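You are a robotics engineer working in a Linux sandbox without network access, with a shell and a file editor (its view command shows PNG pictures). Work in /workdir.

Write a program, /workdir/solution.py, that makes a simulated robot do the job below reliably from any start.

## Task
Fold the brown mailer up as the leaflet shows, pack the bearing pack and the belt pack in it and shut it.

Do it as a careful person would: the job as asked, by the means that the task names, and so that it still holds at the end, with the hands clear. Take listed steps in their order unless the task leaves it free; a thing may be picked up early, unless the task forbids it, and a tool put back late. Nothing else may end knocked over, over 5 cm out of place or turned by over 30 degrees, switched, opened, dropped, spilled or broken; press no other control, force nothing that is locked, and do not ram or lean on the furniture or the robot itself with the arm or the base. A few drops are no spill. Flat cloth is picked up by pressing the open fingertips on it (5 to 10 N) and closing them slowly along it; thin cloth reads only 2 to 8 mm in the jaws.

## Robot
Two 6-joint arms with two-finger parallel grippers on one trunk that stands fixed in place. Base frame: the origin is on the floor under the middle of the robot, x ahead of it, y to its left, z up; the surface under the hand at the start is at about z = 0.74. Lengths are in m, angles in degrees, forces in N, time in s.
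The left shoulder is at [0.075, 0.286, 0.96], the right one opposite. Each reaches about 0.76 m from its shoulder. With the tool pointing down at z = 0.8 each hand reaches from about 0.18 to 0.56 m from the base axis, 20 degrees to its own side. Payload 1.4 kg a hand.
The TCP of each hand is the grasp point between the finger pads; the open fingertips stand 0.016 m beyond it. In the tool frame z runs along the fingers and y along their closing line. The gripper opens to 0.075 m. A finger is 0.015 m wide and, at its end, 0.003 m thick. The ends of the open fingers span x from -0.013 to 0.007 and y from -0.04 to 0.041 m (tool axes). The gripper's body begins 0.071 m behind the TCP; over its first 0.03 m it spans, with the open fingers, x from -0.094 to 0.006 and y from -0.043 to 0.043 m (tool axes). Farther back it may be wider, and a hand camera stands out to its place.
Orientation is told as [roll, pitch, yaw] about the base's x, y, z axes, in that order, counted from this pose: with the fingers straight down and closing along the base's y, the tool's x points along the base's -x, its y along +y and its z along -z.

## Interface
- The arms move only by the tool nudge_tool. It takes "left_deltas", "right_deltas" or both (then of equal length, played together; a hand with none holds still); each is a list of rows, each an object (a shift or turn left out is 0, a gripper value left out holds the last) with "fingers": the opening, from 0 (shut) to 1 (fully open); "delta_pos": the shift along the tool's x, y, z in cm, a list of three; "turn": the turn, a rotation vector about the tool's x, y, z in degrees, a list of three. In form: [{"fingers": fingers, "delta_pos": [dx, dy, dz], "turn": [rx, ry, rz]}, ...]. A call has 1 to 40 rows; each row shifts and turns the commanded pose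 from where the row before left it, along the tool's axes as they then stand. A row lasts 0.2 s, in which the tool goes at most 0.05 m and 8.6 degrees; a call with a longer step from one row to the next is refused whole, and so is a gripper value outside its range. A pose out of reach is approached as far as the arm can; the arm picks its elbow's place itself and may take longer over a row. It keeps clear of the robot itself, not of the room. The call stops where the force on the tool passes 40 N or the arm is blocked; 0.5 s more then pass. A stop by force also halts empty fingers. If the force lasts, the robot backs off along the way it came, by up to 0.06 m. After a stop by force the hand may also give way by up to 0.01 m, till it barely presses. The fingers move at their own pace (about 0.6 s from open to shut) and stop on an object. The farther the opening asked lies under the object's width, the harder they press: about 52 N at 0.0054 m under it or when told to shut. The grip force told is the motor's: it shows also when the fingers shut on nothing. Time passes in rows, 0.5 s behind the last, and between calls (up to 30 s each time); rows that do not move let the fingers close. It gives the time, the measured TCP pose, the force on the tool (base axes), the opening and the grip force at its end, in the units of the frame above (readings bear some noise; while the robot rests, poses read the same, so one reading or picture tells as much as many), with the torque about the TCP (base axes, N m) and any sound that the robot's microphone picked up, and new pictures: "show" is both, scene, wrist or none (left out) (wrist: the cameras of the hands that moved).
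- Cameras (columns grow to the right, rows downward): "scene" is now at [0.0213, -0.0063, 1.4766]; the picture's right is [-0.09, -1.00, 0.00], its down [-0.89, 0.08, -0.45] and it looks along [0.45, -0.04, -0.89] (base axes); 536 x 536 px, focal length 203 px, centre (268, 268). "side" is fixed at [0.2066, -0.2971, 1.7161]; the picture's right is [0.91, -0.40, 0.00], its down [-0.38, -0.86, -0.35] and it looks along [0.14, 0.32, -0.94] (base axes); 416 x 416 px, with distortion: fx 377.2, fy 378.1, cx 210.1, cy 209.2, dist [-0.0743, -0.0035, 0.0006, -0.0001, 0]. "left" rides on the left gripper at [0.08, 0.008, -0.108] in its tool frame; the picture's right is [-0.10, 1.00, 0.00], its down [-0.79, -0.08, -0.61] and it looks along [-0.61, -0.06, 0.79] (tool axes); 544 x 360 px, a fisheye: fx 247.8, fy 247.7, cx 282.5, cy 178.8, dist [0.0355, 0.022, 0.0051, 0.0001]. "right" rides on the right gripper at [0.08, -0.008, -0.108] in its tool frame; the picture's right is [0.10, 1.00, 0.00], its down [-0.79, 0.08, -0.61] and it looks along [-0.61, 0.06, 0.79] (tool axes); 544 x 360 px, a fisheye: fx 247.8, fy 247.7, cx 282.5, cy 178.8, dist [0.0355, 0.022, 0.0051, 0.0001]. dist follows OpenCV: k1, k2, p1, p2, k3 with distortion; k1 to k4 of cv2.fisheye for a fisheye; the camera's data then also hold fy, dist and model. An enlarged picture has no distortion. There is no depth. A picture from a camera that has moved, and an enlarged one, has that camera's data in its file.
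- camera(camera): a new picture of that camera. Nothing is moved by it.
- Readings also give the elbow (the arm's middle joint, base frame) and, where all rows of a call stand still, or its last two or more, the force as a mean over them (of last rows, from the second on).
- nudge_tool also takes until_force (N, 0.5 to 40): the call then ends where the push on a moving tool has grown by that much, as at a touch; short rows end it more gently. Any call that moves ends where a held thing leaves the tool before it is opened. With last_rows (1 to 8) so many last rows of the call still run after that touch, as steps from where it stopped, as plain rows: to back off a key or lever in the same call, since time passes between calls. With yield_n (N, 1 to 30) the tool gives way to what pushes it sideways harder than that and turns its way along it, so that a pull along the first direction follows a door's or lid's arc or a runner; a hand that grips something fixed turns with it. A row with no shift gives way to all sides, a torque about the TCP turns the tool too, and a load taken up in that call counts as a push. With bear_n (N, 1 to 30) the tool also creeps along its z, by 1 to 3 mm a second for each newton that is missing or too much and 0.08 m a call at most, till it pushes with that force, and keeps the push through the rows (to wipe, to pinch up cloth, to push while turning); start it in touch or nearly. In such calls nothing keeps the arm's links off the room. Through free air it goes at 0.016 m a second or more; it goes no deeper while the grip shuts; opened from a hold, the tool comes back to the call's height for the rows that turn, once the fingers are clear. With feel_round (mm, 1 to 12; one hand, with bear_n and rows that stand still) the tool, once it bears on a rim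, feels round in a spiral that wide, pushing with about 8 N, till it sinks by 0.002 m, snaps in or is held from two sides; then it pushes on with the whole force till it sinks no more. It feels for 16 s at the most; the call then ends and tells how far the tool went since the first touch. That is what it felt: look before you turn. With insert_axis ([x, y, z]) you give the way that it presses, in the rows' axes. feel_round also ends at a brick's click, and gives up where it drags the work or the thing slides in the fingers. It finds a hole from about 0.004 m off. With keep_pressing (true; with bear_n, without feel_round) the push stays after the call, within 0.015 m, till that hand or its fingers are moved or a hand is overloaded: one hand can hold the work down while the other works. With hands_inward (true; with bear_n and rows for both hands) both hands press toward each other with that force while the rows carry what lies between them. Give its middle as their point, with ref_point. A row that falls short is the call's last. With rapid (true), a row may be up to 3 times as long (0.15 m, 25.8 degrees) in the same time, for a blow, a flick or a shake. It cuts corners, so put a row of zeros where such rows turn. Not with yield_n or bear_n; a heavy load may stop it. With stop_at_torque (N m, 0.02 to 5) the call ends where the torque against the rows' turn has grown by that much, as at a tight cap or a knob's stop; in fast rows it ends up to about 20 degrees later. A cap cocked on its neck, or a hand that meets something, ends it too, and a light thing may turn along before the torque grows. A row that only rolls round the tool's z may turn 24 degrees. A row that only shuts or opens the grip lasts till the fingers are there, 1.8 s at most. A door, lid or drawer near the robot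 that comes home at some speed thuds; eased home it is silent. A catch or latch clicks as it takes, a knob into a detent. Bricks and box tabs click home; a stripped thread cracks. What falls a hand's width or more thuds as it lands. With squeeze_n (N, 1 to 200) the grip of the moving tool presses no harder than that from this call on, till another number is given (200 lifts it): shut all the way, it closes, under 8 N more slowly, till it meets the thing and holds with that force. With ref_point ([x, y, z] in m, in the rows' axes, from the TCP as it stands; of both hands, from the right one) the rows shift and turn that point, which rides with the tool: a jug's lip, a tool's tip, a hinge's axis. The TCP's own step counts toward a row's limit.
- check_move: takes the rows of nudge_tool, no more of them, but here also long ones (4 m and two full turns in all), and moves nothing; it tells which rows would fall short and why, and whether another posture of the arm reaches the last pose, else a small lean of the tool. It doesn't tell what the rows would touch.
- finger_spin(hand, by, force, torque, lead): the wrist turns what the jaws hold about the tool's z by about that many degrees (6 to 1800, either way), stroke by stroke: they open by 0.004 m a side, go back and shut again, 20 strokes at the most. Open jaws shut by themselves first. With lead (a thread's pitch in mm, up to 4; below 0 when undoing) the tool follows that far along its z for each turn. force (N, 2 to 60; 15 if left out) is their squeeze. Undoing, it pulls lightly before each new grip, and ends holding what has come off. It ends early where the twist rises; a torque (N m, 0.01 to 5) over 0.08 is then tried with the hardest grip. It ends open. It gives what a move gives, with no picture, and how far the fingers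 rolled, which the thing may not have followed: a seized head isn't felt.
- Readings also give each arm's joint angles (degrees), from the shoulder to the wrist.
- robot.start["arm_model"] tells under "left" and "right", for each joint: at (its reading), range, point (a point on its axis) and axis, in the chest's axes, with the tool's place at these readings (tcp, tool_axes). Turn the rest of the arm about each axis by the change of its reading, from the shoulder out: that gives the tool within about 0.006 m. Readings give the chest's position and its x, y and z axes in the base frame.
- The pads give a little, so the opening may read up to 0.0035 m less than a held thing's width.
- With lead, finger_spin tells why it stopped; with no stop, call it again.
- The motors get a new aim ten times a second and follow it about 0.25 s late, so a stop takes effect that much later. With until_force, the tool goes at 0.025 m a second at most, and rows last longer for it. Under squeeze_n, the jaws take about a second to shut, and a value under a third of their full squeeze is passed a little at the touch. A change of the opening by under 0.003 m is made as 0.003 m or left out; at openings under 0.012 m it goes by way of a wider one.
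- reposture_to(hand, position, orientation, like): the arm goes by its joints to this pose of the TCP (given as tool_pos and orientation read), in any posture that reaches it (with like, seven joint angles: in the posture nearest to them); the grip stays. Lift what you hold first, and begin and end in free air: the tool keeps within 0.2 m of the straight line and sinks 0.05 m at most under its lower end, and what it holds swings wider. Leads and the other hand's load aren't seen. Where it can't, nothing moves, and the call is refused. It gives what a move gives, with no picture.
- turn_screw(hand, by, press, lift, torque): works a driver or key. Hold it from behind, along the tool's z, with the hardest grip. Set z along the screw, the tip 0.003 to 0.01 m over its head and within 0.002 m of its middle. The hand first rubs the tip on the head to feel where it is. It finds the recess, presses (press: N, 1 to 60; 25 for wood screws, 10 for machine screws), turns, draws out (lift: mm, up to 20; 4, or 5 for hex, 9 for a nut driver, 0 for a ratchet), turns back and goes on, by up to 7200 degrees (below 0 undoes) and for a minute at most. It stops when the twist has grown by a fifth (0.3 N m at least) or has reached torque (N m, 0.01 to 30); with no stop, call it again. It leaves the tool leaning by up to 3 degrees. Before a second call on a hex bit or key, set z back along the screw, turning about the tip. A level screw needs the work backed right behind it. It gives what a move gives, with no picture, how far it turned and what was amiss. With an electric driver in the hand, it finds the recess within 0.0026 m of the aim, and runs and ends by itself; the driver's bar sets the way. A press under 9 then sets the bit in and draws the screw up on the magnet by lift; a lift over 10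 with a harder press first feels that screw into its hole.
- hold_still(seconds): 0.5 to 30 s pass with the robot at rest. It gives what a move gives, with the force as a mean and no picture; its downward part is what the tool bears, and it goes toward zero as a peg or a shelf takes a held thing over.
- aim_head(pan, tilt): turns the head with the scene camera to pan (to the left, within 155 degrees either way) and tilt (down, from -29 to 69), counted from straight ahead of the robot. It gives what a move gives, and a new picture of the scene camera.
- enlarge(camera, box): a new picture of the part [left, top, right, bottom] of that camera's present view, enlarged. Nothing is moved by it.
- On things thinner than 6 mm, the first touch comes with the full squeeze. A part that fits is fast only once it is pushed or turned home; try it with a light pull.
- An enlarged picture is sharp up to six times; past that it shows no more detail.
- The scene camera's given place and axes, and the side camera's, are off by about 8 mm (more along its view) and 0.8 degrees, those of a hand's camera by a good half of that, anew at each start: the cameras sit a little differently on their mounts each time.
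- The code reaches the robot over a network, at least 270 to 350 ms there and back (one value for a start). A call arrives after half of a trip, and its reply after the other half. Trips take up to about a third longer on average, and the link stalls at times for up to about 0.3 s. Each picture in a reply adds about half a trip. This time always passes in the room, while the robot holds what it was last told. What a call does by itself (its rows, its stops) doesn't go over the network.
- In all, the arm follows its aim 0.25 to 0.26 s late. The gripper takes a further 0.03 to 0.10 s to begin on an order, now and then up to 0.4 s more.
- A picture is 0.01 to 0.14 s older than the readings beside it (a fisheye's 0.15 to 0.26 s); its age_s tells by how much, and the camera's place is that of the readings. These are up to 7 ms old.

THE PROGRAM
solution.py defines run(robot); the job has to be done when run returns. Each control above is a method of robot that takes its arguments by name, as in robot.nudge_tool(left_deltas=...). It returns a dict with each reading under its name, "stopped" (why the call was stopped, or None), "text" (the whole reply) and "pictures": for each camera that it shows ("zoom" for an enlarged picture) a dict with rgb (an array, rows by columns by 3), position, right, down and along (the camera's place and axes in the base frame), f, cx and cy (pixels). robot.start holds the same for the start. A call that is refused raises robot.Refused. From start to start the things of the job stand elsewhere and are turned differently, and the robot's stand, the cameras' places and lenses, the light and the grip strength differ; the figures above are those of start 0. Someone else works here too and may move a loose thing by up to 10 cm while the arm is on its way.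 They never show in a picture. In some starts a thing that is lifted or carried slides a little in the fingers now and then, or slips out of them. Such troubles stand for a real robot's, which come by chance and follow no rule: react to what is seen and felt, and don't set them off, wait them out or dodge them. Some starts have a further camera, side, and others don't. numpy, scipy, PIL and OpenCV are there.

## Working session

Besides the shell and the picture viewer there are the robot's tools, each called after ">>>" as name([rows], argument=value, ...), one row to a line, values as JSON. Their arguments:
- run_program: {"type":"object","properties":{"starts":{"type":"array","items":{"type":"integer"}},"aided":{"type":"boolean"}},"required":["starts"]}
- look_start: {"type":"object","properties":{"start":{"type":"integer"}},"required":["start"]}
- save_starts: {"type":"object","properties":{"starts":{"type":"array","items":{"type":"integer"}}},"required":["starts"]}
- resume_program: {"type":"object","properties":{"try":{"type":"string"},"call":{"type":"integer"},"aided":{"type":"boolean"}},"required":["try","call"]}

Start 0 reads:
t: 0.0
left_tool_pos: [0.2648, 0.0723, 0.9944]
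left_orientation: [-0.1, -0.5, -0.6]
left_force: [0.0, 0.2, 0.1]
left_ft_torque: [-0.03, -0.04, -0.03]
left_opening: 0.0752
left_grasp_force: 0.0
left_joint angles: [42.7, 14.1, 0.0, 85.3, 80.2, 90.3, 42.0]
left_elbow: [0.122, 0.2429, 1.2161]
right_tool_pos: [0.328, -0.2175, 0.9884]
right_orientation: [0.8, 0.2, 0.4]
right_force: [0.4, -0.3, 0.2]
right_ft_torque: [0.04, 0.02, -0.01]
right_opening: 0.0752
right_grasp_force: 0.2
right_joint angles: [14.4, 11.1, 0.0, 90.6, 78.3, 89.1, 14.0]
right_elbow: [0.129, -0.282, 1.2191]
chest position: [0.0, 0.0001, 0.96]
chest axes: [[1.0, 0.0, 0.0], [0.0, 1.0, 0.0], [0.0, 0.0, 1.0]]
head pan, tilt: [-5.4, 63.2]
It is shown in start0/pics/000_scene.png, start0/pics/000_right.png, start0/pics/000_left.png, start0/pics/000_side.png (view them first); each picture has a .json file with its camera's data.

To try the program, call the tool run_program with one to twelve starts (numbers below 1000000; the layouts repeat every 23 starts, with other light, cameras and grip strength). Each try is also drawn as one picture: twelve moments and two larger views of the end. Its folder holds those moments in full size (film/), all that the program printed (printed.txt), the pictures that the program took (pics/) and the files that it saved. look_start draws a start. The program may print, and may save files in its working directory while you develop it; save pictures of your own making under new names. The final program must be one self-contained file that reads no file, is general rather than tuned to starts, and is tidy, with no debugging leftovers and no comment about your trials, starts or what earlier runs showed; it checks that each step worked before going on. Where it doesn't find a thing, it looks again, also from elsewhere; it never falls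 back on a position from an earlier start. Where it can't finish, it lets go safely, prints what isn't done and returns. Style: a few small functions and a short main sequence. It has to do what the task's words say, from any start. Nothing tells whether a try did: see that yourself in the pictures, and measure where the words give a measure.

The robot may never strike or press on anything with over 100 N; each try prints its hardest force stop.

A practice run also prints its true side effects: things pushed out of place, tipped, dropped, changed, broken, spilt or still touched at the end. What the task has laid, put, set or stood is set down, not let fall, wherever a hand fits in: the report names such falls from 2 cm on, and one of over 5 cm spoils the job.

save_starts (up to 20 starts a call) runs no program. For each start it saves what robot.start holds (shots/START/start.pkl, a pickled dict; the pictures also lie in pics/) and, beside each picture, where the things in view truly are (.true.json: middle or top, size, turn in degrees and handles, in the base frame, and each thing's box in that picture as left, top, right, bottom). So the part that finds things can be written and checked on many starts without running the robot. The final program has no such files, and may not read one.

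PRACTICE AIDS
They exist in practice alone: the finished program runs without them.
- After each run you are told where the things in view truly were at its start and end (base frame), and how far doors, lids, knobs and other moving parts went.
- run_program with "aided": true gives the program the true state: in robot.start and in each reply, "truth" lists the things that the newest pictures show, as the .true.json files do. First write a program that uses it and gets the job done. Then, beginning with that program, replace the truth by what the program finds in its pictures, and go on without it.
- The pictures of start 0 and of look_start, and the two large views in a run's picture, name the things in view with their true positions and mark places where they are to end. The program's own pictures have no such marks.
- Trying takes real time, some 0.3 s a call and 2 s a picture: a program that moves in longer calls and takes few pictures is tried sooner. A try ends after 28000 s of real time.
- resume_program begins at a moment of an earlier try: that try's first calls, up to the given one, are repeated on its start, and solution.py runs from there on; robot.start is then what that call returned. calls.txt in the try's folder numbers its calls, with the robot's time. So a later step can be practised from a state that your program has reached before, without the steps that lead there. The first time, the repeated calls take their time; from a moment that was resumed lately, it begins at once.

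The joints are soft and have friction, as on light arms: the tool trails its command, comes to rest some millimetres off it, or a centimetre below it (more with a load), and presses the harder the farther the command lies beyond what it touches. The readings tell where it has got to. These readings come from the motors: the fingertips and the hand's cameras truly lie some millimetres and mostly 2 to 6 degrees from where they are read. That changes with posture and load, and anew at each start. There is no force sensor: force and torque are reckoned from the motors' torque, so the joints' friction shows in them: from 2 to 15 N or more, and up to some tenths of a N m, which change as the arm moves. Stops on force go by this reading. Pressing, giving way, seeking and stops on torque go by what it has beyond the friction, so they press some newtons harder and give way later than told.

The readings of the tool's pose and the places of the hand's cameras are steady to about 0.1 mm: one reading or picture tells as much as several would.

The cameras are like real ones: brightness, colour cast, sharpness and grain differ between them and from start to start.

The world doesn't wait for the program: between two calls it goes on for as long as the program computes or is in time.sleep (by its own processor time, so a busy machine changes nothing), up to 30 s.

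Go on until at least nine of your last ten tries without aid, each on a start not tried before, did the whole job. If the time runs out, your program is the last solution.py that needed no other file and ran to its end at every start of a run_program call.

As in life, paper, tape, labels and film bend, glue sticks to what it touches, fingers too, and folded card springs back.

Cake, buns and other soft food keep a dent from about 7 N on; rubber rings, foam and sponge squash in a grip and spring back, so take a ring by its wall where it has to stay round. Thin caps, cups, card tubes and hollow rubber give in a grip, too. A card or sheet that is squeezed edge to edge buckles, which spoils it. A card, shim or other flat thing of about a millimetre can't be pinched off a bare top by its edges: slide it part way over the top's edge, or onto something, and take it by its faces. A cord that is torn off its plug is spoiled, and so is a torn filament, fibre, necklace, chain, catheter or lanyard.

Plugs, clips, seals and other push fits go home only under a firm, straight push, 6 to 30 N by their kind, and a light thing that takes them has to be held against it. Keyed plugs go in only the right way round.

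```bash
cd /workdir; ls -laR . | head -50; for f in start0/pics/*.json; do echo $f; cat $f; echo; done; nproc; free -g; python3 -V
```

```text
.:
total 16
drwxr-xr-x  4 agent agent 4096 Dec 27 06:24 .
drwxr-xr-x 22 root  root  4096 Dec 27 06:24 ..
drwxr-xr-x  2 agent agent 4096 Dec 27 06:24 pics
drwxr-xr-x  3 agent agent 4096 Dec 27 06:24 start0

./pics:
total 8
drwxr-xr-x 2 agent agent 4096 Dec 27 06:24 .
drwxr-xr-x 4 agent agent 4096 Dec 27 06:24 ..

./start0:
total 12
drwxr-xr-x 3 agent agent 4096 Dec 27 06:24 .
drwxr-xr-x 4 agent agent 4096 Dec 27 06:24 ..
drwxr-xr-x 2 agent agent 4096 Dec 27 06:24 pics

./start0/pics:
total 1276
drwxr-xr-x 2 agent agent   4096 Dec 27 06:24 .
drwxr-xr-x 3 agent agent   4096 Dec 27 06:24 ..
-rw-r--r-- 1 agent agent    269 Jan  1  1970 000_left.json
-rw-r--r-- 1 agent agent 289616 Jan  1  1970 000_left.png
-rw-r--r-- 1 agent agent    273 Jan  1  1970 000_right.json
-rw-r--r-- 1 agent agent 240037 Jan  1  1970 000_right.png
-rw-r--r-- 1 agent agent    200 Jan  1  1970 000_scene.json
-rw-r--r-- 1 agent agent 434920 Jan  1  1970 000_scene.png
-rw-r--r-- 1 agent agent    279 Jan  1  1970 000_side.json
-rw-r--r-- 1 agent agent 310056 Jan  1  1970 000_side.png
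start0/pics/000_left.json
{"position": [0.185, 0.0808, 1.1021], "right": [0.1084, 0.9941, -0.001], "down": [0.7801, -0.0844, 0.62], "along": [0.6163, -0.068, -0.7846], "f": 247.8, "cx": 282.5, "cy": 178.8, "fy": 247.7, "dist": [0.0355, 0.022, 0.0051, 0.0001], "model": "fisheye", "age_s": 0.186}
start0/pics/000_right.json
{"position": [0.2486, -0.2273, 1.0968], "right": [-0.1049, 0.9944, 0.0142], "down": [0.7879, 0.0744, 0.6113], "along": [0.6068, 0.0753, -0.7912], "f": 247.8, "cx": 282.5, "cy": 178.8, "fy": 247.7, "dist": [0.0355, 0.022, 0.0051, 0.0001], "model": "fisheye", "age_s": 0.257}
start0/pics/000_scene.json
{"position": [0.0213, -0.0063, 1.4766], "right": [-0.0937, -0.9956, 0.0], "down": [-0.8886, 0.0837, -0.4511], "along": [0.4491, -0.0423, -0.8925], "f": 203.2, "cx": 268.0, "cy": 268.0, "age_s": 0.052}
start0/pics/000_side.json
{"position": [0.2066, -0.2971, 1.7161], "right": [0.9144, -0.4049, 0.0], "down": [-0.3787, -0.8553, -0.3537], "along": [0.1432, 0.3234, -0.9354], "f": 377.2, "cx": 210.1, "cy": 209.2, "fy": 378.1, "dist": [-0.0743, -0.0035, 0.0006, -0.0001, 0], "model": "radial", "age_s": 0.052}
2
               total        used        free      shared  buff/cache   available
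Mem:               3           0           3           0           0           3
Swap:              0           0           0
Python 3.13.15
```

View /workdir/start0/pics/000_scene.png

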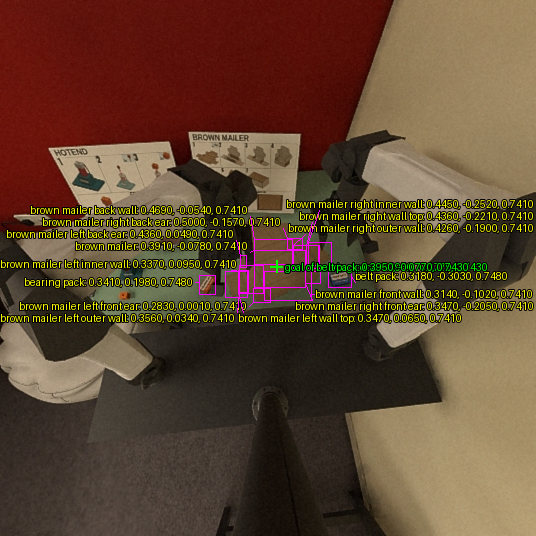

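View /workdir/start0/pics/000_right.png

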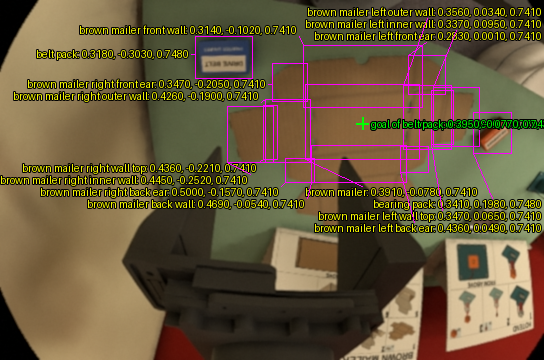

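View /workdir/start0/pics/000_left.png

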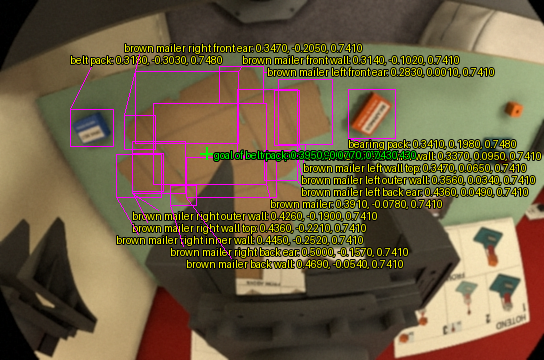

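View /workdir/start0/pics/000_side.png

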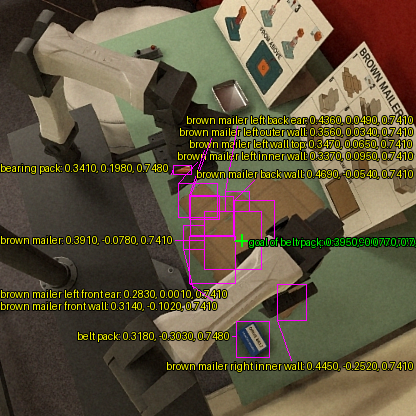

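>>> save_starts(starts=[0,1,2,3,4,5,6,7,8,9,10,11,12,13,14,15,16,17,18,19])

```text
shots/0: start.pkl, pics/000_scene.true.json, pics/000_right.true.json, pics/000_left.true.json, pics/000_side.true.json
shots/1: start.pkl, pics/000_scene.true.json, pics/000_right.true.json, pics/000_left.true.json, pics/000_side.true.json
shots/2: start.pkl, pics/000_scene.true.json, pics/000_right.true.json, pics/000_left.true.json, pics/000_side.true.json
shots/3: start.pkl, pics/000_scene.true.json, pics/000_right.true.json, pics/000_left.true.json, pics/000_side.true.json
shots/4: start.pkl, pics/000_scene.true.json, pics/000_right.true.json, pics/000_left.true.json, pics/000_side.true.json
shots/5: start.pkl, pics/000_scene.true.json, pics/000_right.true.json, pics/000_left.true.json, pics/000_side.true.json
shots/6: start.pkl, pics/000_scene.true.json, pics/000_right.true.json, pics/000_left.true.json, pics/000_side.true.json
shots/7: start.pkl, pics/000_scene.true.json, pics/000_right.true.json, pics/000_left.true.json, pics/000_side.true.json
shots/8: start.pkl, pics/000_scene.true.json, pics/000_right.true.json, pics/000_left.true.json, pics/000_side.true.json
shots/9: start.pkl, pics/000_scene.true.json, pics/000_right.true.json, pics/000_left.true.json, pics/000_side.true.json
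shots/10: start.pkl, pics/000_scene.true.json, pics/000_right.true.json, pics/000_left.true.json, pics/000_side.true.json
shots/11: start.pkl, pics/000_scene.true.json, pics/000_right.true.json, pics/000_left.true.json, pics/000_side.true.json
shots/12: start.pkl, pics/000_scene.true.json, pics/000_right.true.json, pics/000_left.true.json, pics/000_side.true.json
shots/13: start.pkl, pics/000_scene.true.json, pics/000_right.true.json, pics/000_left.true.json, pics/000_side.true.json
shots/14: start.pkl, pics/000_scene.true.json, pics/000_right.true.json, pics/000_left.true.json, pics/000_side.true.json
shots/15: start.pkl, pics/000_scene.true.json, pics/000_right.true.json, pics/000_left.true.json, pics/000_side.true.json
shots/16: start.pkl, pics/000_scene.true.json, pics/000_right.true.json, pics/000_left.true.json, pics/000_side.true.json
shots/17: start.pkl, pics/000_scene.true.json, pics/000_right.true.json, pics/000_left.true.json, pics/000_side.true.json
shots/18: start.pkl, pics/000_scene.true.json, pics/000_right.true.json, pics/000_left.true.json, pics/000_side.true.json
shots/19: start.pkl, pics/000_scene.true.json, pics/000_right.true.json, pics/000_left.true.json, pics/000_side.true.json
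```

>>> save_starts(starts=[20,21,22])

```text
shots/20: start.pkl, pics/000_scene.true.json, pics/000_right.true.json, pics/000_left.true.json, pics/000_side.true.json
shots/21: start.pkl, pics/000_scene.true.json, pics/000_right.true.json, pics/000_left.true.json, pics/000_side.true.json
shots/22: start.pkl, pics/000_scene.true.json, pics/000_right.true.json, pics/000_left.true.json, pics/000_side.true.json
```

```bash
cd /workdir; ls shots/0 shots/0/pics; python3 -c "
import json,pickle
for e in json.load(open('shots/0/pics/000_right.true.json')): print(e)
print()
for e in json.load(open('shots/0/pics/000_scene.true.json')): print(e)
s=pickle.load(open('shots/0/start.pkl','rb'))
for k,v in s.items():
    if k!='pictures': print(k, v)
"
```

```text
shots/0:
pics
start.pkl

shots/0/pics:
000_left.json
000_left.png
000_left.true.json
000_right.json
000_right.png
000_right.true.json
000_scene.json
000_scene.png
000_scene.true.json
000_side.json
000_side.png
000_side.true.json
time_s
things

time_s
things
stopped None
text t: 0.0
left_tool_pos: [0.2648, 0.0723, 0.9944]
left_orientation: [-0.1, -0.5, -0.6]
left_force: [0.0, 0.2, 0.1]
left_ft_torque: [-0.03, -0.04, -0.03]
left_opening: 0.0752
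left_grasp_force: 0.0
left_joint angles: [42.7, 14.1, 0.0, 85.3, 80.2, 90.3, 42.0]
left_elbow: [0.122, 0.2429, 1.2161]
right_tool_pos: [0.328, -0.2175, 0.9884]
right_orientation: [0.8, 0.2, 0.4]
right_force: [0.4, -0.3, 0.2]
right_ft_torque: [0.04, 0.02, -0.01]
right_opening: 0.0752
right_grasp_force: 0.2
right_joint angles: [14.4, 11.1, 0.0, 90.6, 78.3, 89.1, 14.0]
right_elbow: [0.129, -0.282, 1.2191]
chest position: [0.0, 0.0001, 0.96]
chest axes: [[1.0, 0.0, 0.0], [0.0, 1.0, 0.0], [0.0, 0.0, 1.0]]
head pan, tilt: [-5.4, 63.2]
t 0.0
left_tool_pos [0.2648, 0.0723, 0.9944]
left_orientation [-0.1, -0.5, -0.6]
left_force [0.0, 0.2, 0.1]
left_ft_torque [-0.03, -0.04, -0.03]
left_opening 0.0752
left_grasp_force 0.0
left_joint angles [42.7, 14.1, 0.0, 85.3, 80.2, 90.3, 42.0]
left_elbow [0.122, 0.2429, 1.2161]
right_tool_pos [0.328, -0.2175, 0.9884]
right_orientation [0.8, 0.2, 0.4]
right_force [0.4, -0.3, 0.2]
right_ft_torque [0.04, 0.02, -0.01]
right_opening 0.0752
right_grasp_force 0.2
right_joint angles [14.4, 11.1, 0.0, 90.6, 78.3, 89.1, 14.0]
right_elbow [0.129, -0.282, 1.2191]
chest position [0.0, 0.0001, 0.96]
chest axes [[1.0, 0.0, 0.0], [0.0, 1.0, 0.0], [0.0, 0.0, 1.0]]
head pan, tilt [-5.4, 63.2]
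arm_model {'left': {'at': [42.68, 14.13, 0.0, 85.27, 80.19, 90.28, 42.04], 'range': [[-148.0, 173.0], [-88.0, 118.0], [0.0, 0.0], [2.0, 175.0], [-88.0, 88.0], [2.0, 178.0], [-118.0, 118.0]], 'point': [[0.06, 0.3, -0.0409], [0.0747, 0.2864, 0.0], [0.0747, 0.2864, 0.0], [0.1221, 0.2427, 0.256], [0.3069, 0.0722, 0.2752], [0.3364, 0.0451, 0.2015], [0.3077, 0.0719, 0.1659]], 'axis': [[0.0, 0.0, -1.0], [0.6779, 0.7351, 0.0], [0.0, 0.0, 0.0], [0.6779, 0.7351, 0.0], [0.6779, 0.7351, 0.0], [0.7351, -0.6779, 0.0072], [-0.0086, 0.0013, 1.0]], 'slides': [False, False, False, False, False, False, False], 'tcp': [0.2648, 0.0722, 0.0345], 'tool_axes': [[-0.9999, 0.0111, -0.0086], [0.0111, 0.9999, -0.0012], [0.0086, -0.0013, -1.0]]}, 'right': {'at': [14.42, 11.1, 0.0, 90.56, 78.33, 89.13, 14.0], 'range': [[-148.0, 173.0], [-88.0, 118.0], [0.0, 0.0], [2.0, 175.0], [-88.0, 88.0], [2.0, 178.0], [-118.0, 118.0]], 'point': [[0.06, -0.3, -0.0409], [0.0794, -0.295, 0.0], [0.0794, -0.295, 0.0], [0.1286, -0.2823, 0.2591], [0.3727, -0.2195, 0.2683], [0.411, -0.2097, 0.1943], [0.3726, -0.219, 0.159]], 'axis': [[0.0, 0.0, 1.0], [-0.2491, 0.9685, 0.0], [0.0, 0.0, 0.0], [-0.2491, 0.9685, 0.0], [-0.2491, 0.9685, 0.0], [-0.9685, -0.2491, -0.0002], [-0.0036, 0.0147, -0.9999]], 'slides': [False, False, False, False, False, False, False], 'tcp': [0.3281, -0.2174, 0.0282], 'tool_axes': [[-1.0, -0.0074, 0.0035], [-0.0074, 0.9999, 0.0147], [-0.0036, 0.0147, -0.9999]]}}
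```

```bash
cd /workdir; python3 -c "
import json,pickle
for e in json.load(open('shots/0/pics/000_right.true.json'))['things']: print(e)
print()
for e in json.load(open('shots/0/pics/000_scene.true.json'))['things']: print(e)
s=pickle.load(open('shots/0/start.pkl','rb'))
print(s['pictures'].keys())
print({k:v for k,v in s['pictures']['left'].items() if k!='rgb'})
"
python3 -c "
from PIL import Image
for c in ['scene','left','right','side']:
    im=Image.open(f'/workdir/shots/0/pics/000_{c}.png'); im.resize((im.width*2,im.height*2),Image.LANCZOS).save(f'/tmp/{c}.png')
"
```

```text
{'name': 'brown mailer', 'centre': [0.391, -0.078, 0.741], 'size': [0.176, 0.105, 0.003], 'yaw': -73.0, 'tilt': 0, 'foot_top_z': [0.74, 0.743], 'box': [305, 84, 419, 159]}
{'name': 'bearing pack', 'centre': [0.341, 0.198, 0.748], 'size': [0.064, 0.038, 0.017], 'yaw': -30.0, 'tilt': 0, 'foot_top_z': [0.74, 0.757], 'box': [473, 112, 511, 153]}
{'name': 'brown mailer inside', 'top': [0.395, -0.077, 0.743], 'size': [0.132, 0.078], 'yaw': -73.0}
{'name': 'belt pack', 'centre': [0.318, -0.303, 0.748], 'size': [0.07, 0.048, 0.017], 'yaw': -83.0, 'tilt': 0, 'foot_top_z': [0.74, 0.757], 'box': [195, 36, 252, 78]}
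{'name': 'brown mailer right front ear', 'centre': [0.347, -0.205, 0.741], 'handles': [[0.356, -0.221, 0.741]], 'moves': 'turns', 'axis': [-0.95, -0.3, 0.0], 'pivot': [0.338, -0.184, 0.741], 'now': -0.0, 'shut_open': [90.0, 0.0], 'box': [272, 63, 307, 101]}
{'name': 'brown mailer left front ear', 'centre': [0.283, 0.001, 0.741], 'handles': [[0.281, 0.019, 0.741]], 'moves': 'turns', 'axis': [0.95, 0.3, 0.0], 'pivot': [0.287, -0.022, 0.741], 'now': -0.0, 'shut_open': [90.0, 0.0], 'box': [408, 55, 445, 94]}
{'name': 'brown mailer left inner wall', 'centre': [0.337, 0.095, 0.741], 'handles': [[0.331, 0.115, 0.741]], 'moves': 'turns', 'axis': [0.95, 0.3, 0.0], 'pivot': [0.346, 0.068, 0.741], 'now': 0.0, 'shut_open': [90.0, 0.0], 'box': [433, 87, 479, 146]}
{'name': 'brown mailer left wall top', 'centre': [0.347, 0.065, 0.741], 'moves': 'turns', 'axis': [0.95, 0.3, 0.0], 'pivot': [0.348, 0.062, 0.741], 'now': 0.0, 'shut_open': [90.0, 0.0], 'box': [431, 90, 453, 144]}
{'name': 'brown mailer right outer wall', 'centre': [0.426, -0.19, 0.741], 'moves': 'turns', 'axis': [-0.95, -0.3, 0.0], 'pivot': [0.417, -0.162, 0.741], 'now': -0.0, 'shut_open': [90.0, 0.0], 'box': [265, 99, 310, 162]}
{'name': 'brown mailer right wall top', 'centre': [0.436, -0.221, 0.741], 'moves': 'turns', 'axis': [-0.95, -0.3, 0.0], 'pivot': [0.435, -0.218, 0.741], 'now': 0.0, 'shut_open': [90.0, 0.0], 'box': [263, 105, 277, 159]}
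{'name': 'brown mailer left outer wall', 'centre': [0.356, 0.034, 0.741], 'moves': 'turns', 'axis': [0.95, 0.3, 0.0], 'pivot': [0.365, 0.006, 0.741], 'now': -0.0, 'shut_open': [90.0, 0.0], 'box': [403, 85, 451, 149]}
{'name': 'brown mailer front wall', 'centre': [0.314, -0.102, 0.741], 'moves': 'turns', 'axis': [-0.3, 0.95, 0.0], 'pivot': [0.341, -0.094, 0.741], 'now': 0.0, 'shut_open': [90.0, 0.0], 'box': [303, 45, 422, 107]}
{'name': 'brown mailer right inner wall', 'centre': [0.445, -0.252, 0.741], 'handles': [[0.451, -0.271, 0.741]], 'moves': 'turns', 'axis': [-0.95, -0.3, 0.0], 'pivot': [0.437, -0.224, 0.741], 'now': 0.0, 'shut_open': [90.0, 0.0], 'box': [227, 106, 273, 162]}
{'name': 'brown mailer left back ear', 'centre': [0.436, 0.049, 0.741], 'handles': [[0.427, 0.064, 0.741]], 'moves': 'turns', 'axis': [0.95, 0.3, 0.0], 'pivot': [0.444, 0.027, 0.741], 'now': 0.0, 'shut_open': [90.0, 0.0], 'box': [400, 146, 428, 172]}
{'name': 'brown mailer right back ear', 'centre': [0.5, -0.157, 0.741], 'handles': [[0.501, -0.175, 0.741]], 'moves': 'turns', 'axis': [-0.95, -0.3, 0.0], 'pivot': [0.495, -0.135, 0.741], 'now': 0.0, 'shut_open': [90.0, 0.0], 'box': [285, 158, 314, 182]}
{'name': 'brown mailer back wall', 'centre': [0.469, -0.054, 0.741], 'moves': 'turns', 'axis': [0.3, -0.95, 0.0], 'pivot': [0.441, -0.063, 0.741], 'now': -0.0, 'shut_open': [90.0, 0.0], 'box': [311, 145, 406, 182]}

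{'name': 'brown mailer', 'centre': [0.391, -0.078, 0.741], 'size': [0.176, 0.105, 0.003], 'yaw': -73.0, 'tilt': 0, 'foot_top_z': [0.74, 0.743], 'box': [254, 250, 305, 287]}
{'name': 'bearing pack', 'centre': [0.341, 0.198, 0.748], 'size': [0.064, 0.038, 0.017], 'yaw': -30.0, 'tilt': 0, 'foot_top_z': [0.74, 0.757], 'box': [199, 275, 215, 294]}
{'name': 'brown mailer inside', 'top': [0.395, -0.077, 0.743], 'size': [0.132, 0.078], 'yaw': -73.0}
{'name': 'belt pack', 'centre': [0.318, -0.303, 0.748], 'size': [0.07, 0.048, 0.017], 'yaw': -83.0, 'tilt': 0, 'foot_top_z': [0.74, 0.757], 'box': [328, 271, 351, 287]}
{'name': 'brown mailer right front ear', 'centre': [0.347, -0.205, 0.741], 'handles': [[0.356, -0.221, 0.741]], 'moves': 'turns', 'axis': [-0.95, -0.3, 0.0], 'pivot': [0.338, -0.184, 0.741], 'now': -0.0, 'shut_open': [90.0, 0.0], 'box': [305, 268, 320, 283]}
{'name': 'brown mailer left front ear', 'centre': [0.283, 0.001, 0.741], 'handles': [[0.281, 0.019, 0.741]], 'moves': 'turns', 'axis': [0.95, 0.3, 0.0], 'pivot': [0.287, -0.022, 0.741], 'now': -0.0, 'shut_open': [90.0, 0.0], 'box': [253, 288, 270, 302]}
{'name': 'brown mailer left inner wall', 'centre': [0.337, 0.095, 0.741], 'handles': [[0.331, 0.115, 0.741]], 'moves': 'turns', 'axis': [0.95, 0.3, 0.0], 'pivot': [0.346, 0.068, 0.741], 'now': 0.0, 'shut_open': [90.0, 0.0], 'box': [225, 271, 247, 297]}
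{'name': 'brown mailer left wall top', 'centre': [0.347, 0.065, 0.741], 'moves': 'turns', 'axis': [0.95, 0.3, 0.0], 'pivot': [0.348, 0.062, 0.741], 'now': 0.0, 'shut_open': [90.0, 0.0], 'box': [238, 270, 248, 292]}
{'name': 'brown mailer right outer wall', 'centre': [0.426, -0.19, 0.741], 'moves': 'turns', 'axis': [-0.95, -0.3, 0.0], 'pivot': [0.417, -0.162, 0.741], 'now': -0.0, 'shut_open': [90.0, 0.0], 'box': [293, 245, 318, 271]}
{'name': 'brown mailer right wall top', 'centre': [0.436, -0.221, 0.741], 'moves': 'turns', 'axis': [-0.95, -0.3, 0.0], 'pivot': [0.435, -0.218, 0.741], 'now': 0.0, 'shut_open': [90.0, 0.0], 'box': [306, 245, 319, 265]}
{'name': 'brown mailer left outer wall', 'centre': [0.356, 0.034, 0.741], 'moves': 'turns', 'axis': [0.95, 0.3, 0.0], 'pivot': [0.365, 0.006, 0.741], 'now': -0.0, 'shut_open': [90.0, 0.0], 'box': [239, 265, 263, 293]}
{'name': 'brown mailer front wall', 'centre': [0.314, -0.102, 0.741], 'moves': 'turns', 'axis': [-0.3, 0.95, 0.0], 'pivot': [0.341, -0.094, 0.741], 'now': 0.0, 'shut_open': [90.0, 0.0], 'box': [264, 271, 311, 300]}
{'name': 'brown mailer right inner wall', 'centre': [0.445, -0.252, 0.741], 'handles': [[0.451, -0.271, 0.741]], 'moves': 'turns', 'axis': [-0.95, -0.3, 0.0], 'pivot': [0.437, -0.224, 0.741], 'now': 0.0, 'shut_open': [90.0, 0.0], 'box': [308, 242, 331, 265]}
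{'name': 'brown mailer left back ear', 'centre': [0.436, 0.049, 0.741], 'handles': [[0.427, 0.064, 0.741]], 'moves': 'turns', 'axis': [0.95, 0.3, 0.0], 'pivot': [0.444, 0.027, 0.741], 'now': 0.0, 'shut_open': [90.0, 0.0], 'box': [240, 255, 246, 267]}
{'name': 'brown mailer right back ear', 'centre': [0.5, -0.157, 0.741], 'handles': [[0.501, -0.175, 0.741]], 'moves': 'turns', 'axis': [-0.95, -0.3, 0.0], 'pivot': [0.495, -0.135, 0.741], 'now': 0.0, 'shut_open': [90.0, 0.0], 'box': [287, 238, 302, 249]}
{'name': 'brown mailer back wall', 'centre': [0.469, -0.054, 0.741], 'moves': 'turns', 'axis': [0.3, -0.95, 0.0], 'pivot': [0.441, -0.063, 0.741], 'now': -0.0, 'shut_open': [90.0, 0.0], 'box': [254, 239, 292, 264]}
dict_keys(['scene', 'right', 'left', 'side'])
{'position': array([0.185 , 0.0808, 1.1021]), 'right': array([ 0.1084,  0.9941, -0.001 ]), 'down': array([ 0.7801, -0.0844,  0.62  ]), 'along': array([ 0.6163, -0.068 , -0.7846]), 'f': 247.8, 'cx': 282.5, 'cy': 178.8, 'fy': 247.7, 'dist': array([0.0355, 0.022 , 0.0051, 0.0001]), 'model': 'fisheye', 'age_s': 0.186}
```

View /tmp/scene.png

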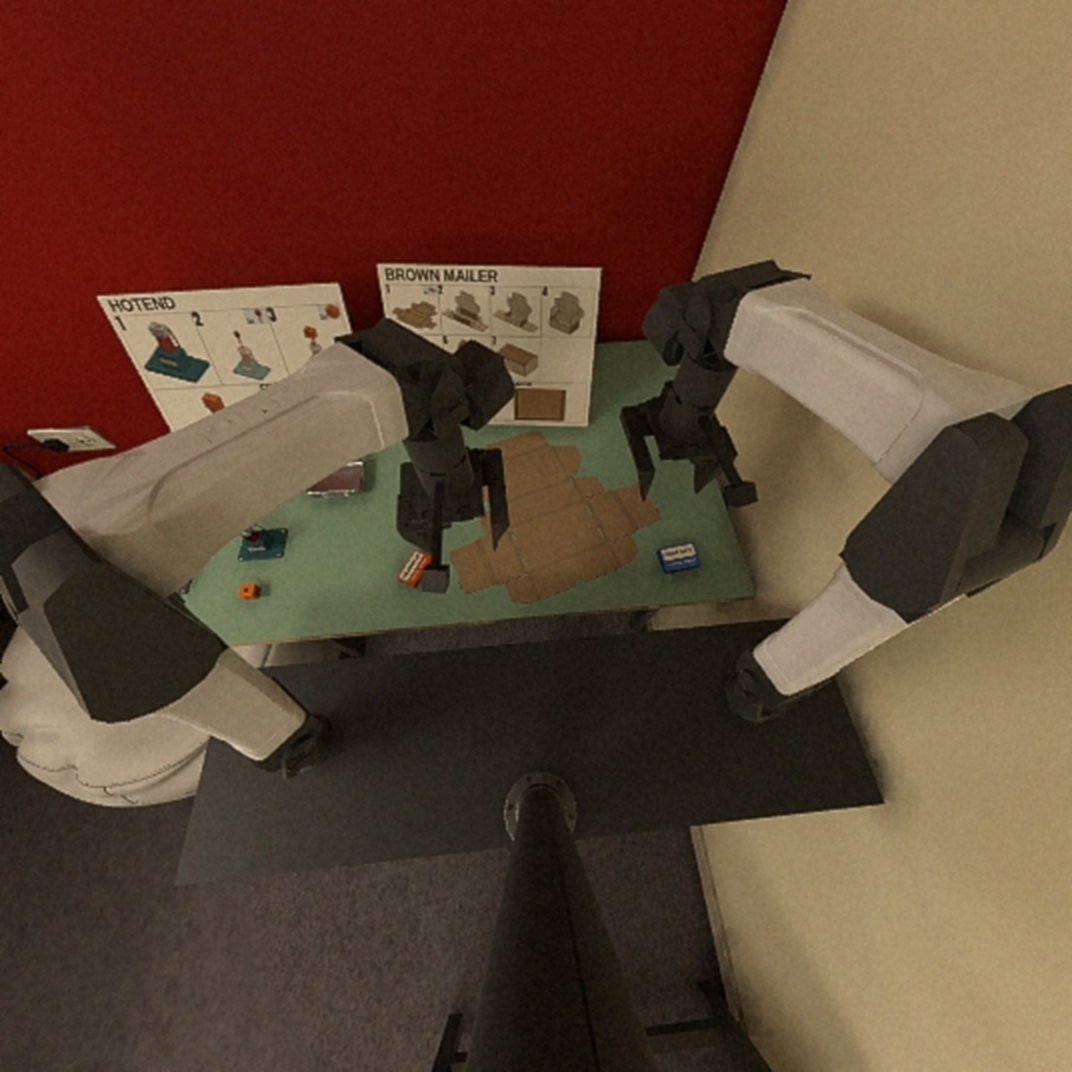

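View /tmp/right.png

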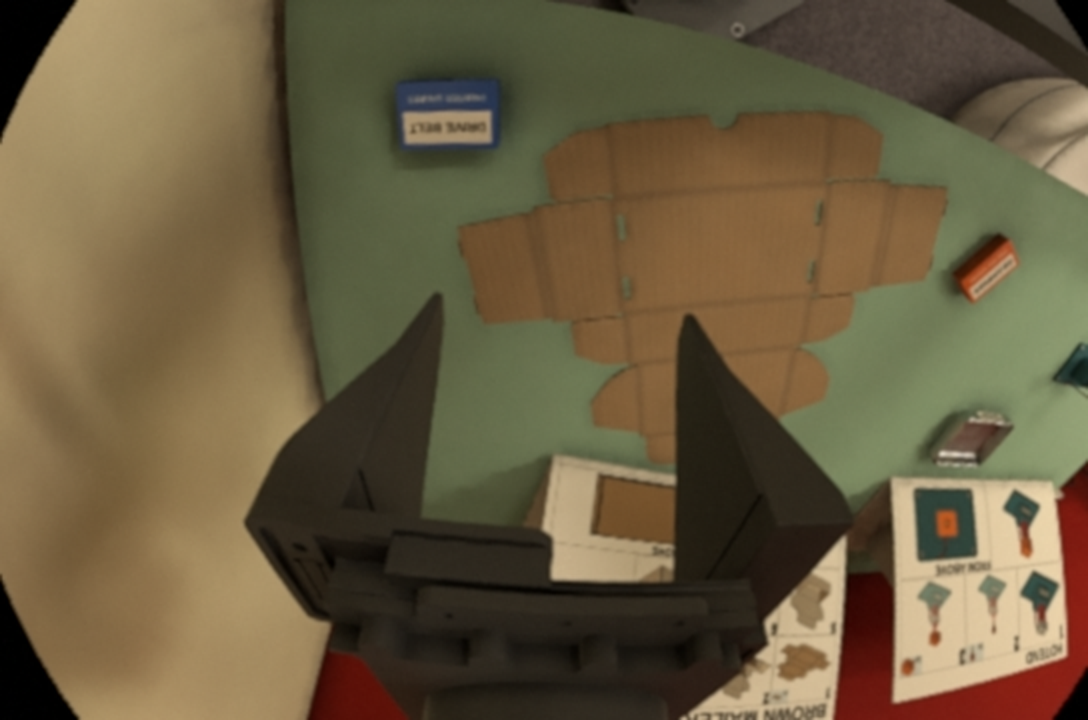

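```bash
cd /workdir; python3 -c "
import json,pickle,glob
for s in range(23):
    d={}
    for f in glob.glob(f'shots/{s}/pics/*.true.json'):
        for e in json.load(open(f))['things']: d[e['name']]=e
    st=pickle.load(open(f'shots/{s}/start.pkl','rb'))
    m=d['brown mailer']
    print(s,m['centre'],m['size'],m['yaw'],'|',d.get('bearing pack',{}).get('centre'),d.get('bearing pack',{}).get('size'),d.get('bearing pack',{}).get('yaw'),'|',d.get('belt pack',{}).get('centre'),d.get('belt pack',{}).get('size'),d.get('belt pack',{}).get('yaw'),list(st['pictures']),st['chest position'],len(d))
    print('    ', [k for k in d if 'mailer' not in k], st['left_tool_pos'], st['right_tool_pos'], st['head pan, tilt'])
"
python3 -c "
from PIL import Image
for k in range(2):
    W=Image.new('RGB',(4*440,3*330))
    for i in range(12):
        s=k*12+i
        if s>22: break
        im=Image.open(f'/workdir/shots/{s}/pics/000_scene.png').crop((120,110,420,335)).resize((440,330),Image.LANCZOS)
        W.paste(im,((i%4)*440,(i//4)*330))
    W.save(f'/tmp/all{k}.png')
"
```

```text
0 [0.391, -0.078, 0.741] [0.176, 0.105, 0.003] -73.0 | [0.341, 0.198, 0.748] [0.064, 0.038, 0.017] -30.0 | [0.318, -0.303, 0.748] [0.07, 0.048, 0.017] -83.0 ['scene', 'right', 'left', 'side'] [0.0, 0.0001, 0.96] 16
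     ['bearing pack', 'belt pack'] [0.2648, 0.0723, 0.9944] [0.328, -0.2175, 0.9884] [-5.4, 63.2]
1 [0.36, -0.066, 0.741] [0.176, 0.105, 0.003] -120.0 | [0.377, 0.228, 0.748] [0.064, 0.038, 0.017] -160.0 | [0.491, -0.343, 0.748] [0.07, 0.048, 0.017] 32.0 ['scene', 'right', 'left', 'side'] [-0.0001, 0.0001, 0.9599] 16
     ['bearing pack', 'belt pack'] [0.2704, 0.045, 0.9508] [0.3505, -0.1775, 0.9507] [-5.3, 63.0]
2 [0.408, -0.084, 0.741] [0.176, 0.105, 0.003] 6.0 | [0.33, 0.266, 0.748] [0.064, 0.038, 0.017] -138.0 | [0.476, -0.312, 0.748] [0.07, 0.048, 0.017] 55.0 ['scene', 'right', 'left', 'side'] [0.0001, -0.0001, 0.96] 16
     ['bearing pack', 'belt pack'] [0.3231, 0.0715, 0.9531] [0.2875, -0.1673, 0.9909] [-5.0, 62.3]
3 [0.398, -0.08, 0.741] [0.176, 0.105, 0.003] -125.0 | [0.467, 0.288, 0.748] [0.064, 0.038, 0.017] -95.0 | [0.37, -0.303, 0.748] [0.07, 0.048, 0.017] -171.0 ['scene', 'right', 'left', 'side'] [0.0001, 0.0001, 0.9599] 16
     ['bearing pack', 'belt pack'] [0.2637, 0.0617, 1.0093] [0.3565, -0.1642, 0.9495] [-4.0, 63.1]
4 [0.427, -0.028, 0.741] [0.176, 0.105, 0.003] -148.0 | [0.457, 0.254, 0.748] [0.064, 0.038, 0.017] 90.0 | [0.4, -0.311, 0.748] [0.07, 0.048, 0.017] -91.0 ['scene', 'right', 'left', 'side'] [-0.0, -0.0001, 0.9601] 16
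     ['bearing pack', 'belt pack', 'silicone sock', 'scrap tray'] [0.3405, 0.5073, 0.9519] [0.333, -0.2098, 0.9706] [-7.4, 58.2]
5 [0.385, -0.031, 0.741] [0.176, 0.105, 0.003] -153.0 | [0.26, 0.203, 0.748] [0.064, 0.038, 0.017] 159.0 | [0.399, -0.426, 0.748] [0.07, 0.048, 0.017] 91.0 ['scene', 'right', 'left', 'side'] [-0.0001, -0.0, 0.9601] 16
     ['bearing pack', 'belt pack'] [0.321, 0.0954, 0.9716] [0.3302, -0.2154, 0.9503] [-15.6, 64.3]
6 [0.454, -0.144, 0.741] [0.176, 0.105, 0.003] -96.0 | [0.413, 0.298, 0.748] [0.064, 0.038, 0.017] -4.0 | [0.5, -0.41, 0.748] [0.07, 0.048, 0.017] 45.0 ['scene', 'right', 'left', 'side'] [-0.0001, 0.0002, 0.96] 16
     ['bearing pack', 'belt pack', 'silicone sock', 'scrap tray'] [0.3693, 0.4558, 0.9526] [0.2963, -0.2605, 0.95] [-5.8, 65.6]
7 [0.447, -0.163, 0.741] [0.176, 0.105, 0.003] 14.0 | [0.36, 0.166, 0.748] [0.064, 0.038, 0.017] -154.0 | [0.377, -0.353, 0.748] [0.07, 0.048, 0.017] 61.0 ['scene', 'right', 'left', 'side'] [-0.0001, 0.0002, 0.9601] 16
     ['bearing pack', 'belt pack'] [0.2726, 0.0142, 0.9533] [0.3152, -0.2376, 0.9706] [-11.6, 62.0]
8 [0.375, -0.084, 0.741] [0.176, 0.105, 0.003] -139.0 | [0.406, 0.165, 0.748] [0.064, 0.038, 0.017] -35.0 | [0.375, -0.39, 0.748] [0.07, 0.048, 0.017] 88.0 ['scene', 'right', 'left', 'side'] [0.0001, 0.0001, 0.96] 16
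     ['bearing pack', 'belt pack'] [0.2675, 0.0418, 0.9533] [0.3626, -0.2279, 0.9509] [-15.7, 64.4]
9 [0.417, -0.083, 0.741] [0.176, 0.105, 0.003] -117.0 | [0.398, 0.228, 0.748] [0.064, 0.038, 0.017] 30.0 | [0.336, -0.34, 0.748] [0.07, 0.048, 0.017] -109.0 ['scene', 'right', 'left', 'side'] [0.0001, 0.0, 0.96] 16
     ['bearing pack', 'belt pack'] [0.2647, 0.0609, 0.9757] [0.2927, -0.1581, 0.9775] [-6.0, 61.8]
10 [0.444, -0.062, 0.741] [0.176, 0.105, 0.003] 40.0 | [0.404, 0.257, 0.748] [0.064, 0.038, 0.017] 52.0 | [0.467, -0.286, 0.748] [0.07, 0.048, 0.017] -92.0 ['scene', 'right', 'left', 'side'] [0.0001, 0.0, 0.96] 16
     ['bearing pack', 'belt pack'] [0.2603, 0.0802, 0.9873] [0.3415, -0.1981, 0.9505] [0.2, 61.1]
11 [0.289, -0.323, 0.741] [0.176, 0.105, 0.003] -138.0 | [0.403, -0.116, 0.748] [0.064, 0.038, 0.017] 61.0 | [0.13, -0.56, 0.748] [0.07, 0.048, 0.017] 106.0 ['scene', 'right', 'left', 'side'] [0.0, -0.0001, 0.96] 16
     ['bearing pack', 'belt pack', 'leaflet'] [0.3157, 0.3466, 0.9482] [0.1862, -0.6227, 0.9497] [-51.3, 67.0]
12 [0.36, -0.11, 0.741] [0.176, 0.105, 0.003] -104.0 | [0.553, 0.173, 0.748] [0.064, 0.038, 0.017] 16.0 | [0.419, -0.425, 0.748] [0.07, 0.048, 0.017] 131.0 ['scene', 'right', 'left', 'side'] [0.0, 0.0001, 0.96] 16
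     ['bearing pack', 'belt pack', 'silicone sock', 'scrap tray'] [0.3779, 0.4431, 0.9503] [0.3266, -0.2949, 0.9501] [-9.3, 66.6]
13 [0.376, -0.375, 0.741] [0.176, 0.105, 0.003] -149.0 | [0.556, -0.075, 0.748] [0.064, 0.038, 0.017] -106.0 | [0.14, -0.555, 0.748] [0.07, 0.048, 0.017] -167.0 ['scene', 'right', 'left', 'side'] [-0.0, 0.0, 0.9599] 14
     ['bearing pack', 'belt pack'] [0.3158, 0.3471, 0.9468] [0.1571, -0.536, 1.0256] [-33.1, 51.9]
14 [0.4, -0.29, 0.741] [0.176, 0.105, 0.003] 178.0 | [0.497, -0.088, 0.748] [0.064, 0.038, 0.017] 67.0 | [0.211, -0.596, 0.748] [0.07, 0.048, 0.017] 73.0 ['scene', 'right', 'left', 'side'] [0.0, -0.0, 0.9599] 14
     ['bearing pack', 'belt pack', 'silicone sock'] [0.3154, 0.3452, 0.95] [0.161, -0.5459, 0.9913] [-41.3, 66.0]
15 [0.461, -0.093, 0.741] [0.176, 0.105, 0.003] -68.0 | [0.519, 0.192, 0.748] [0.064, 0.038, 0.017] -160.0 | [0.437, -0.353, 0.748] [0.07, 0.048, 0.017] -17.0 ['scene', 'right', 'left', 'side'] [0.0001, 0.0001, 0.9602] 16
     ['bearing pack', 'belt pack', 'silicone sock', 'scrap tray'] [0.3619, 0.4733, 0.9484] [0.3215, -0.2295, 0.9859] [-13.5, 65.8]
16 [0.468, -0.029, 0.741] [0.176, 0.105, 0.003] -171.0 | [0.586, 0.131, 0.748] [0.064, 0.038, 0.017] 158.0 | [0.429, -0.389, 0.748] [0.07, 0.048, 0.017] 138.0 ['scene', 'right', 'left', 'side'] [-0.0001, 0.0001, 0.96] 16
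     ['bearing pack', 'belt pack', 'silicone sock', 'scrap tray'] [0.2833, 0.4325, 0.9483] [0.2984, -0.1475, 1.0168] [-9.4, 64.4]
17 [0.395, -0.019, 0.741] [0.176, 0.105, 0.003] -61.0 | [0.494, 0.239, 0.748] [0.064, 0.038, 0.017] -109.0 | [0.464, -0.289, 0.748] [0.07, 0.048, 0.017] -62.0 ['scene', 'right', 'left', 'side'] [-0.0, -0.0001, 0.96] 16
     ['bearing pack', 'belt pack', 'silicone sock', 'scrap tray'] [0.3353, 0.5102, 0.95] [0.285, -0.1724, 1.0086] [-8.0, 58.1]
18 [0.366, -0.065, 0.741] [0.176, 0.105, 0.003] -76.0 | [0.406, 0.293, 0.748] [0.064, 0.038, 0.017] -88.0 | [0.432, -0.354, 0.748] [0.07, 0.048, 0.017] -7.0 ['scene', 'right', 'left', 'side'] [-0.0001, -0.0001, 0.9599] 16
     ['bearing pack', 'belt pack'] [0.2649, 0.053, 0.9522] [0.289, -0.1649, 1.0167] [-3.6, 62.3]
19 [0.439, -0.164, 0.741] [0.176, 0.105, 0.003] 132.0 | [0.487, 0.047, 0.748] [0.064, 0.038, 0.017] -10.0 | [0.515, -0.404, 0.748] [0.07, 0.048, 0.017] 40.0 ['scene', 'right', 'left', 'side'] [0.0001, -0.0002, 0.9602] 16
     ['bearing pack', 'belt pack', 'silicone sock'] [0.3057, 0.3845, 0.99] [0.2697, -0.2894, 1.0049] [-13.9, 59.0]
20 [0.434, 0.018, 0.741] [0.176, 0.105, 0.003] 148.0 | [0.382, 0.278, 0.748] [0.064, 0.038, 0.017] 38.0 | [0.385, -0.311, 0.748] [0.07, 0.048, 0.017] -22.0 ['scene', 'right', 'left', 'side'] [-0.0, 0.0001, 0.9599] 16
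     ['bearing pack', 'belt pack', 'silicone sock', 'scrap tray'] [0.2633, 0.4673, 0.9681] [0.3048, -0.1392, 0.9986] [1.2, 61.4]
21 [0.459, 0.015, 0.741] [0.176, 0.105, 0.003] -99.0 | [0.484, 0.314, 0.748] [0.064, 0.038, 0.017] -34.0 | [0.551, -0.329, 0.748] [0.07, 0.048, 0.017] 99.0 ['scene', 'right', 'left', 'side'] [0.0001, 0.0001, 0.9601] 16
     ['bearing pack', 'belt pack'] [0.3108, 0.1178, 0.951] [0.3111, -0.1164, 0.9951] [-2.4, 57.9]
22 [0.454, -0.398, 0.741] [0.176, 0.105, 0.003] 84.0 | [0.601, -0.064, 0.748] [0.064, 0.038, 0.017] -46.0 | [0.171, -0.508, 0.748] [0.07, 0.048, 0.017] 102.0 ['scene', 'right', 'left', 'side'] [0.0, 0.0, 0.96] 16
     ['bearing pack', 'belt pack', 'leaflet'] [0.3149, 0.3455, 0.9498] [0.1869, -0.6254, 0.951] [-37.3, 65.2]
```

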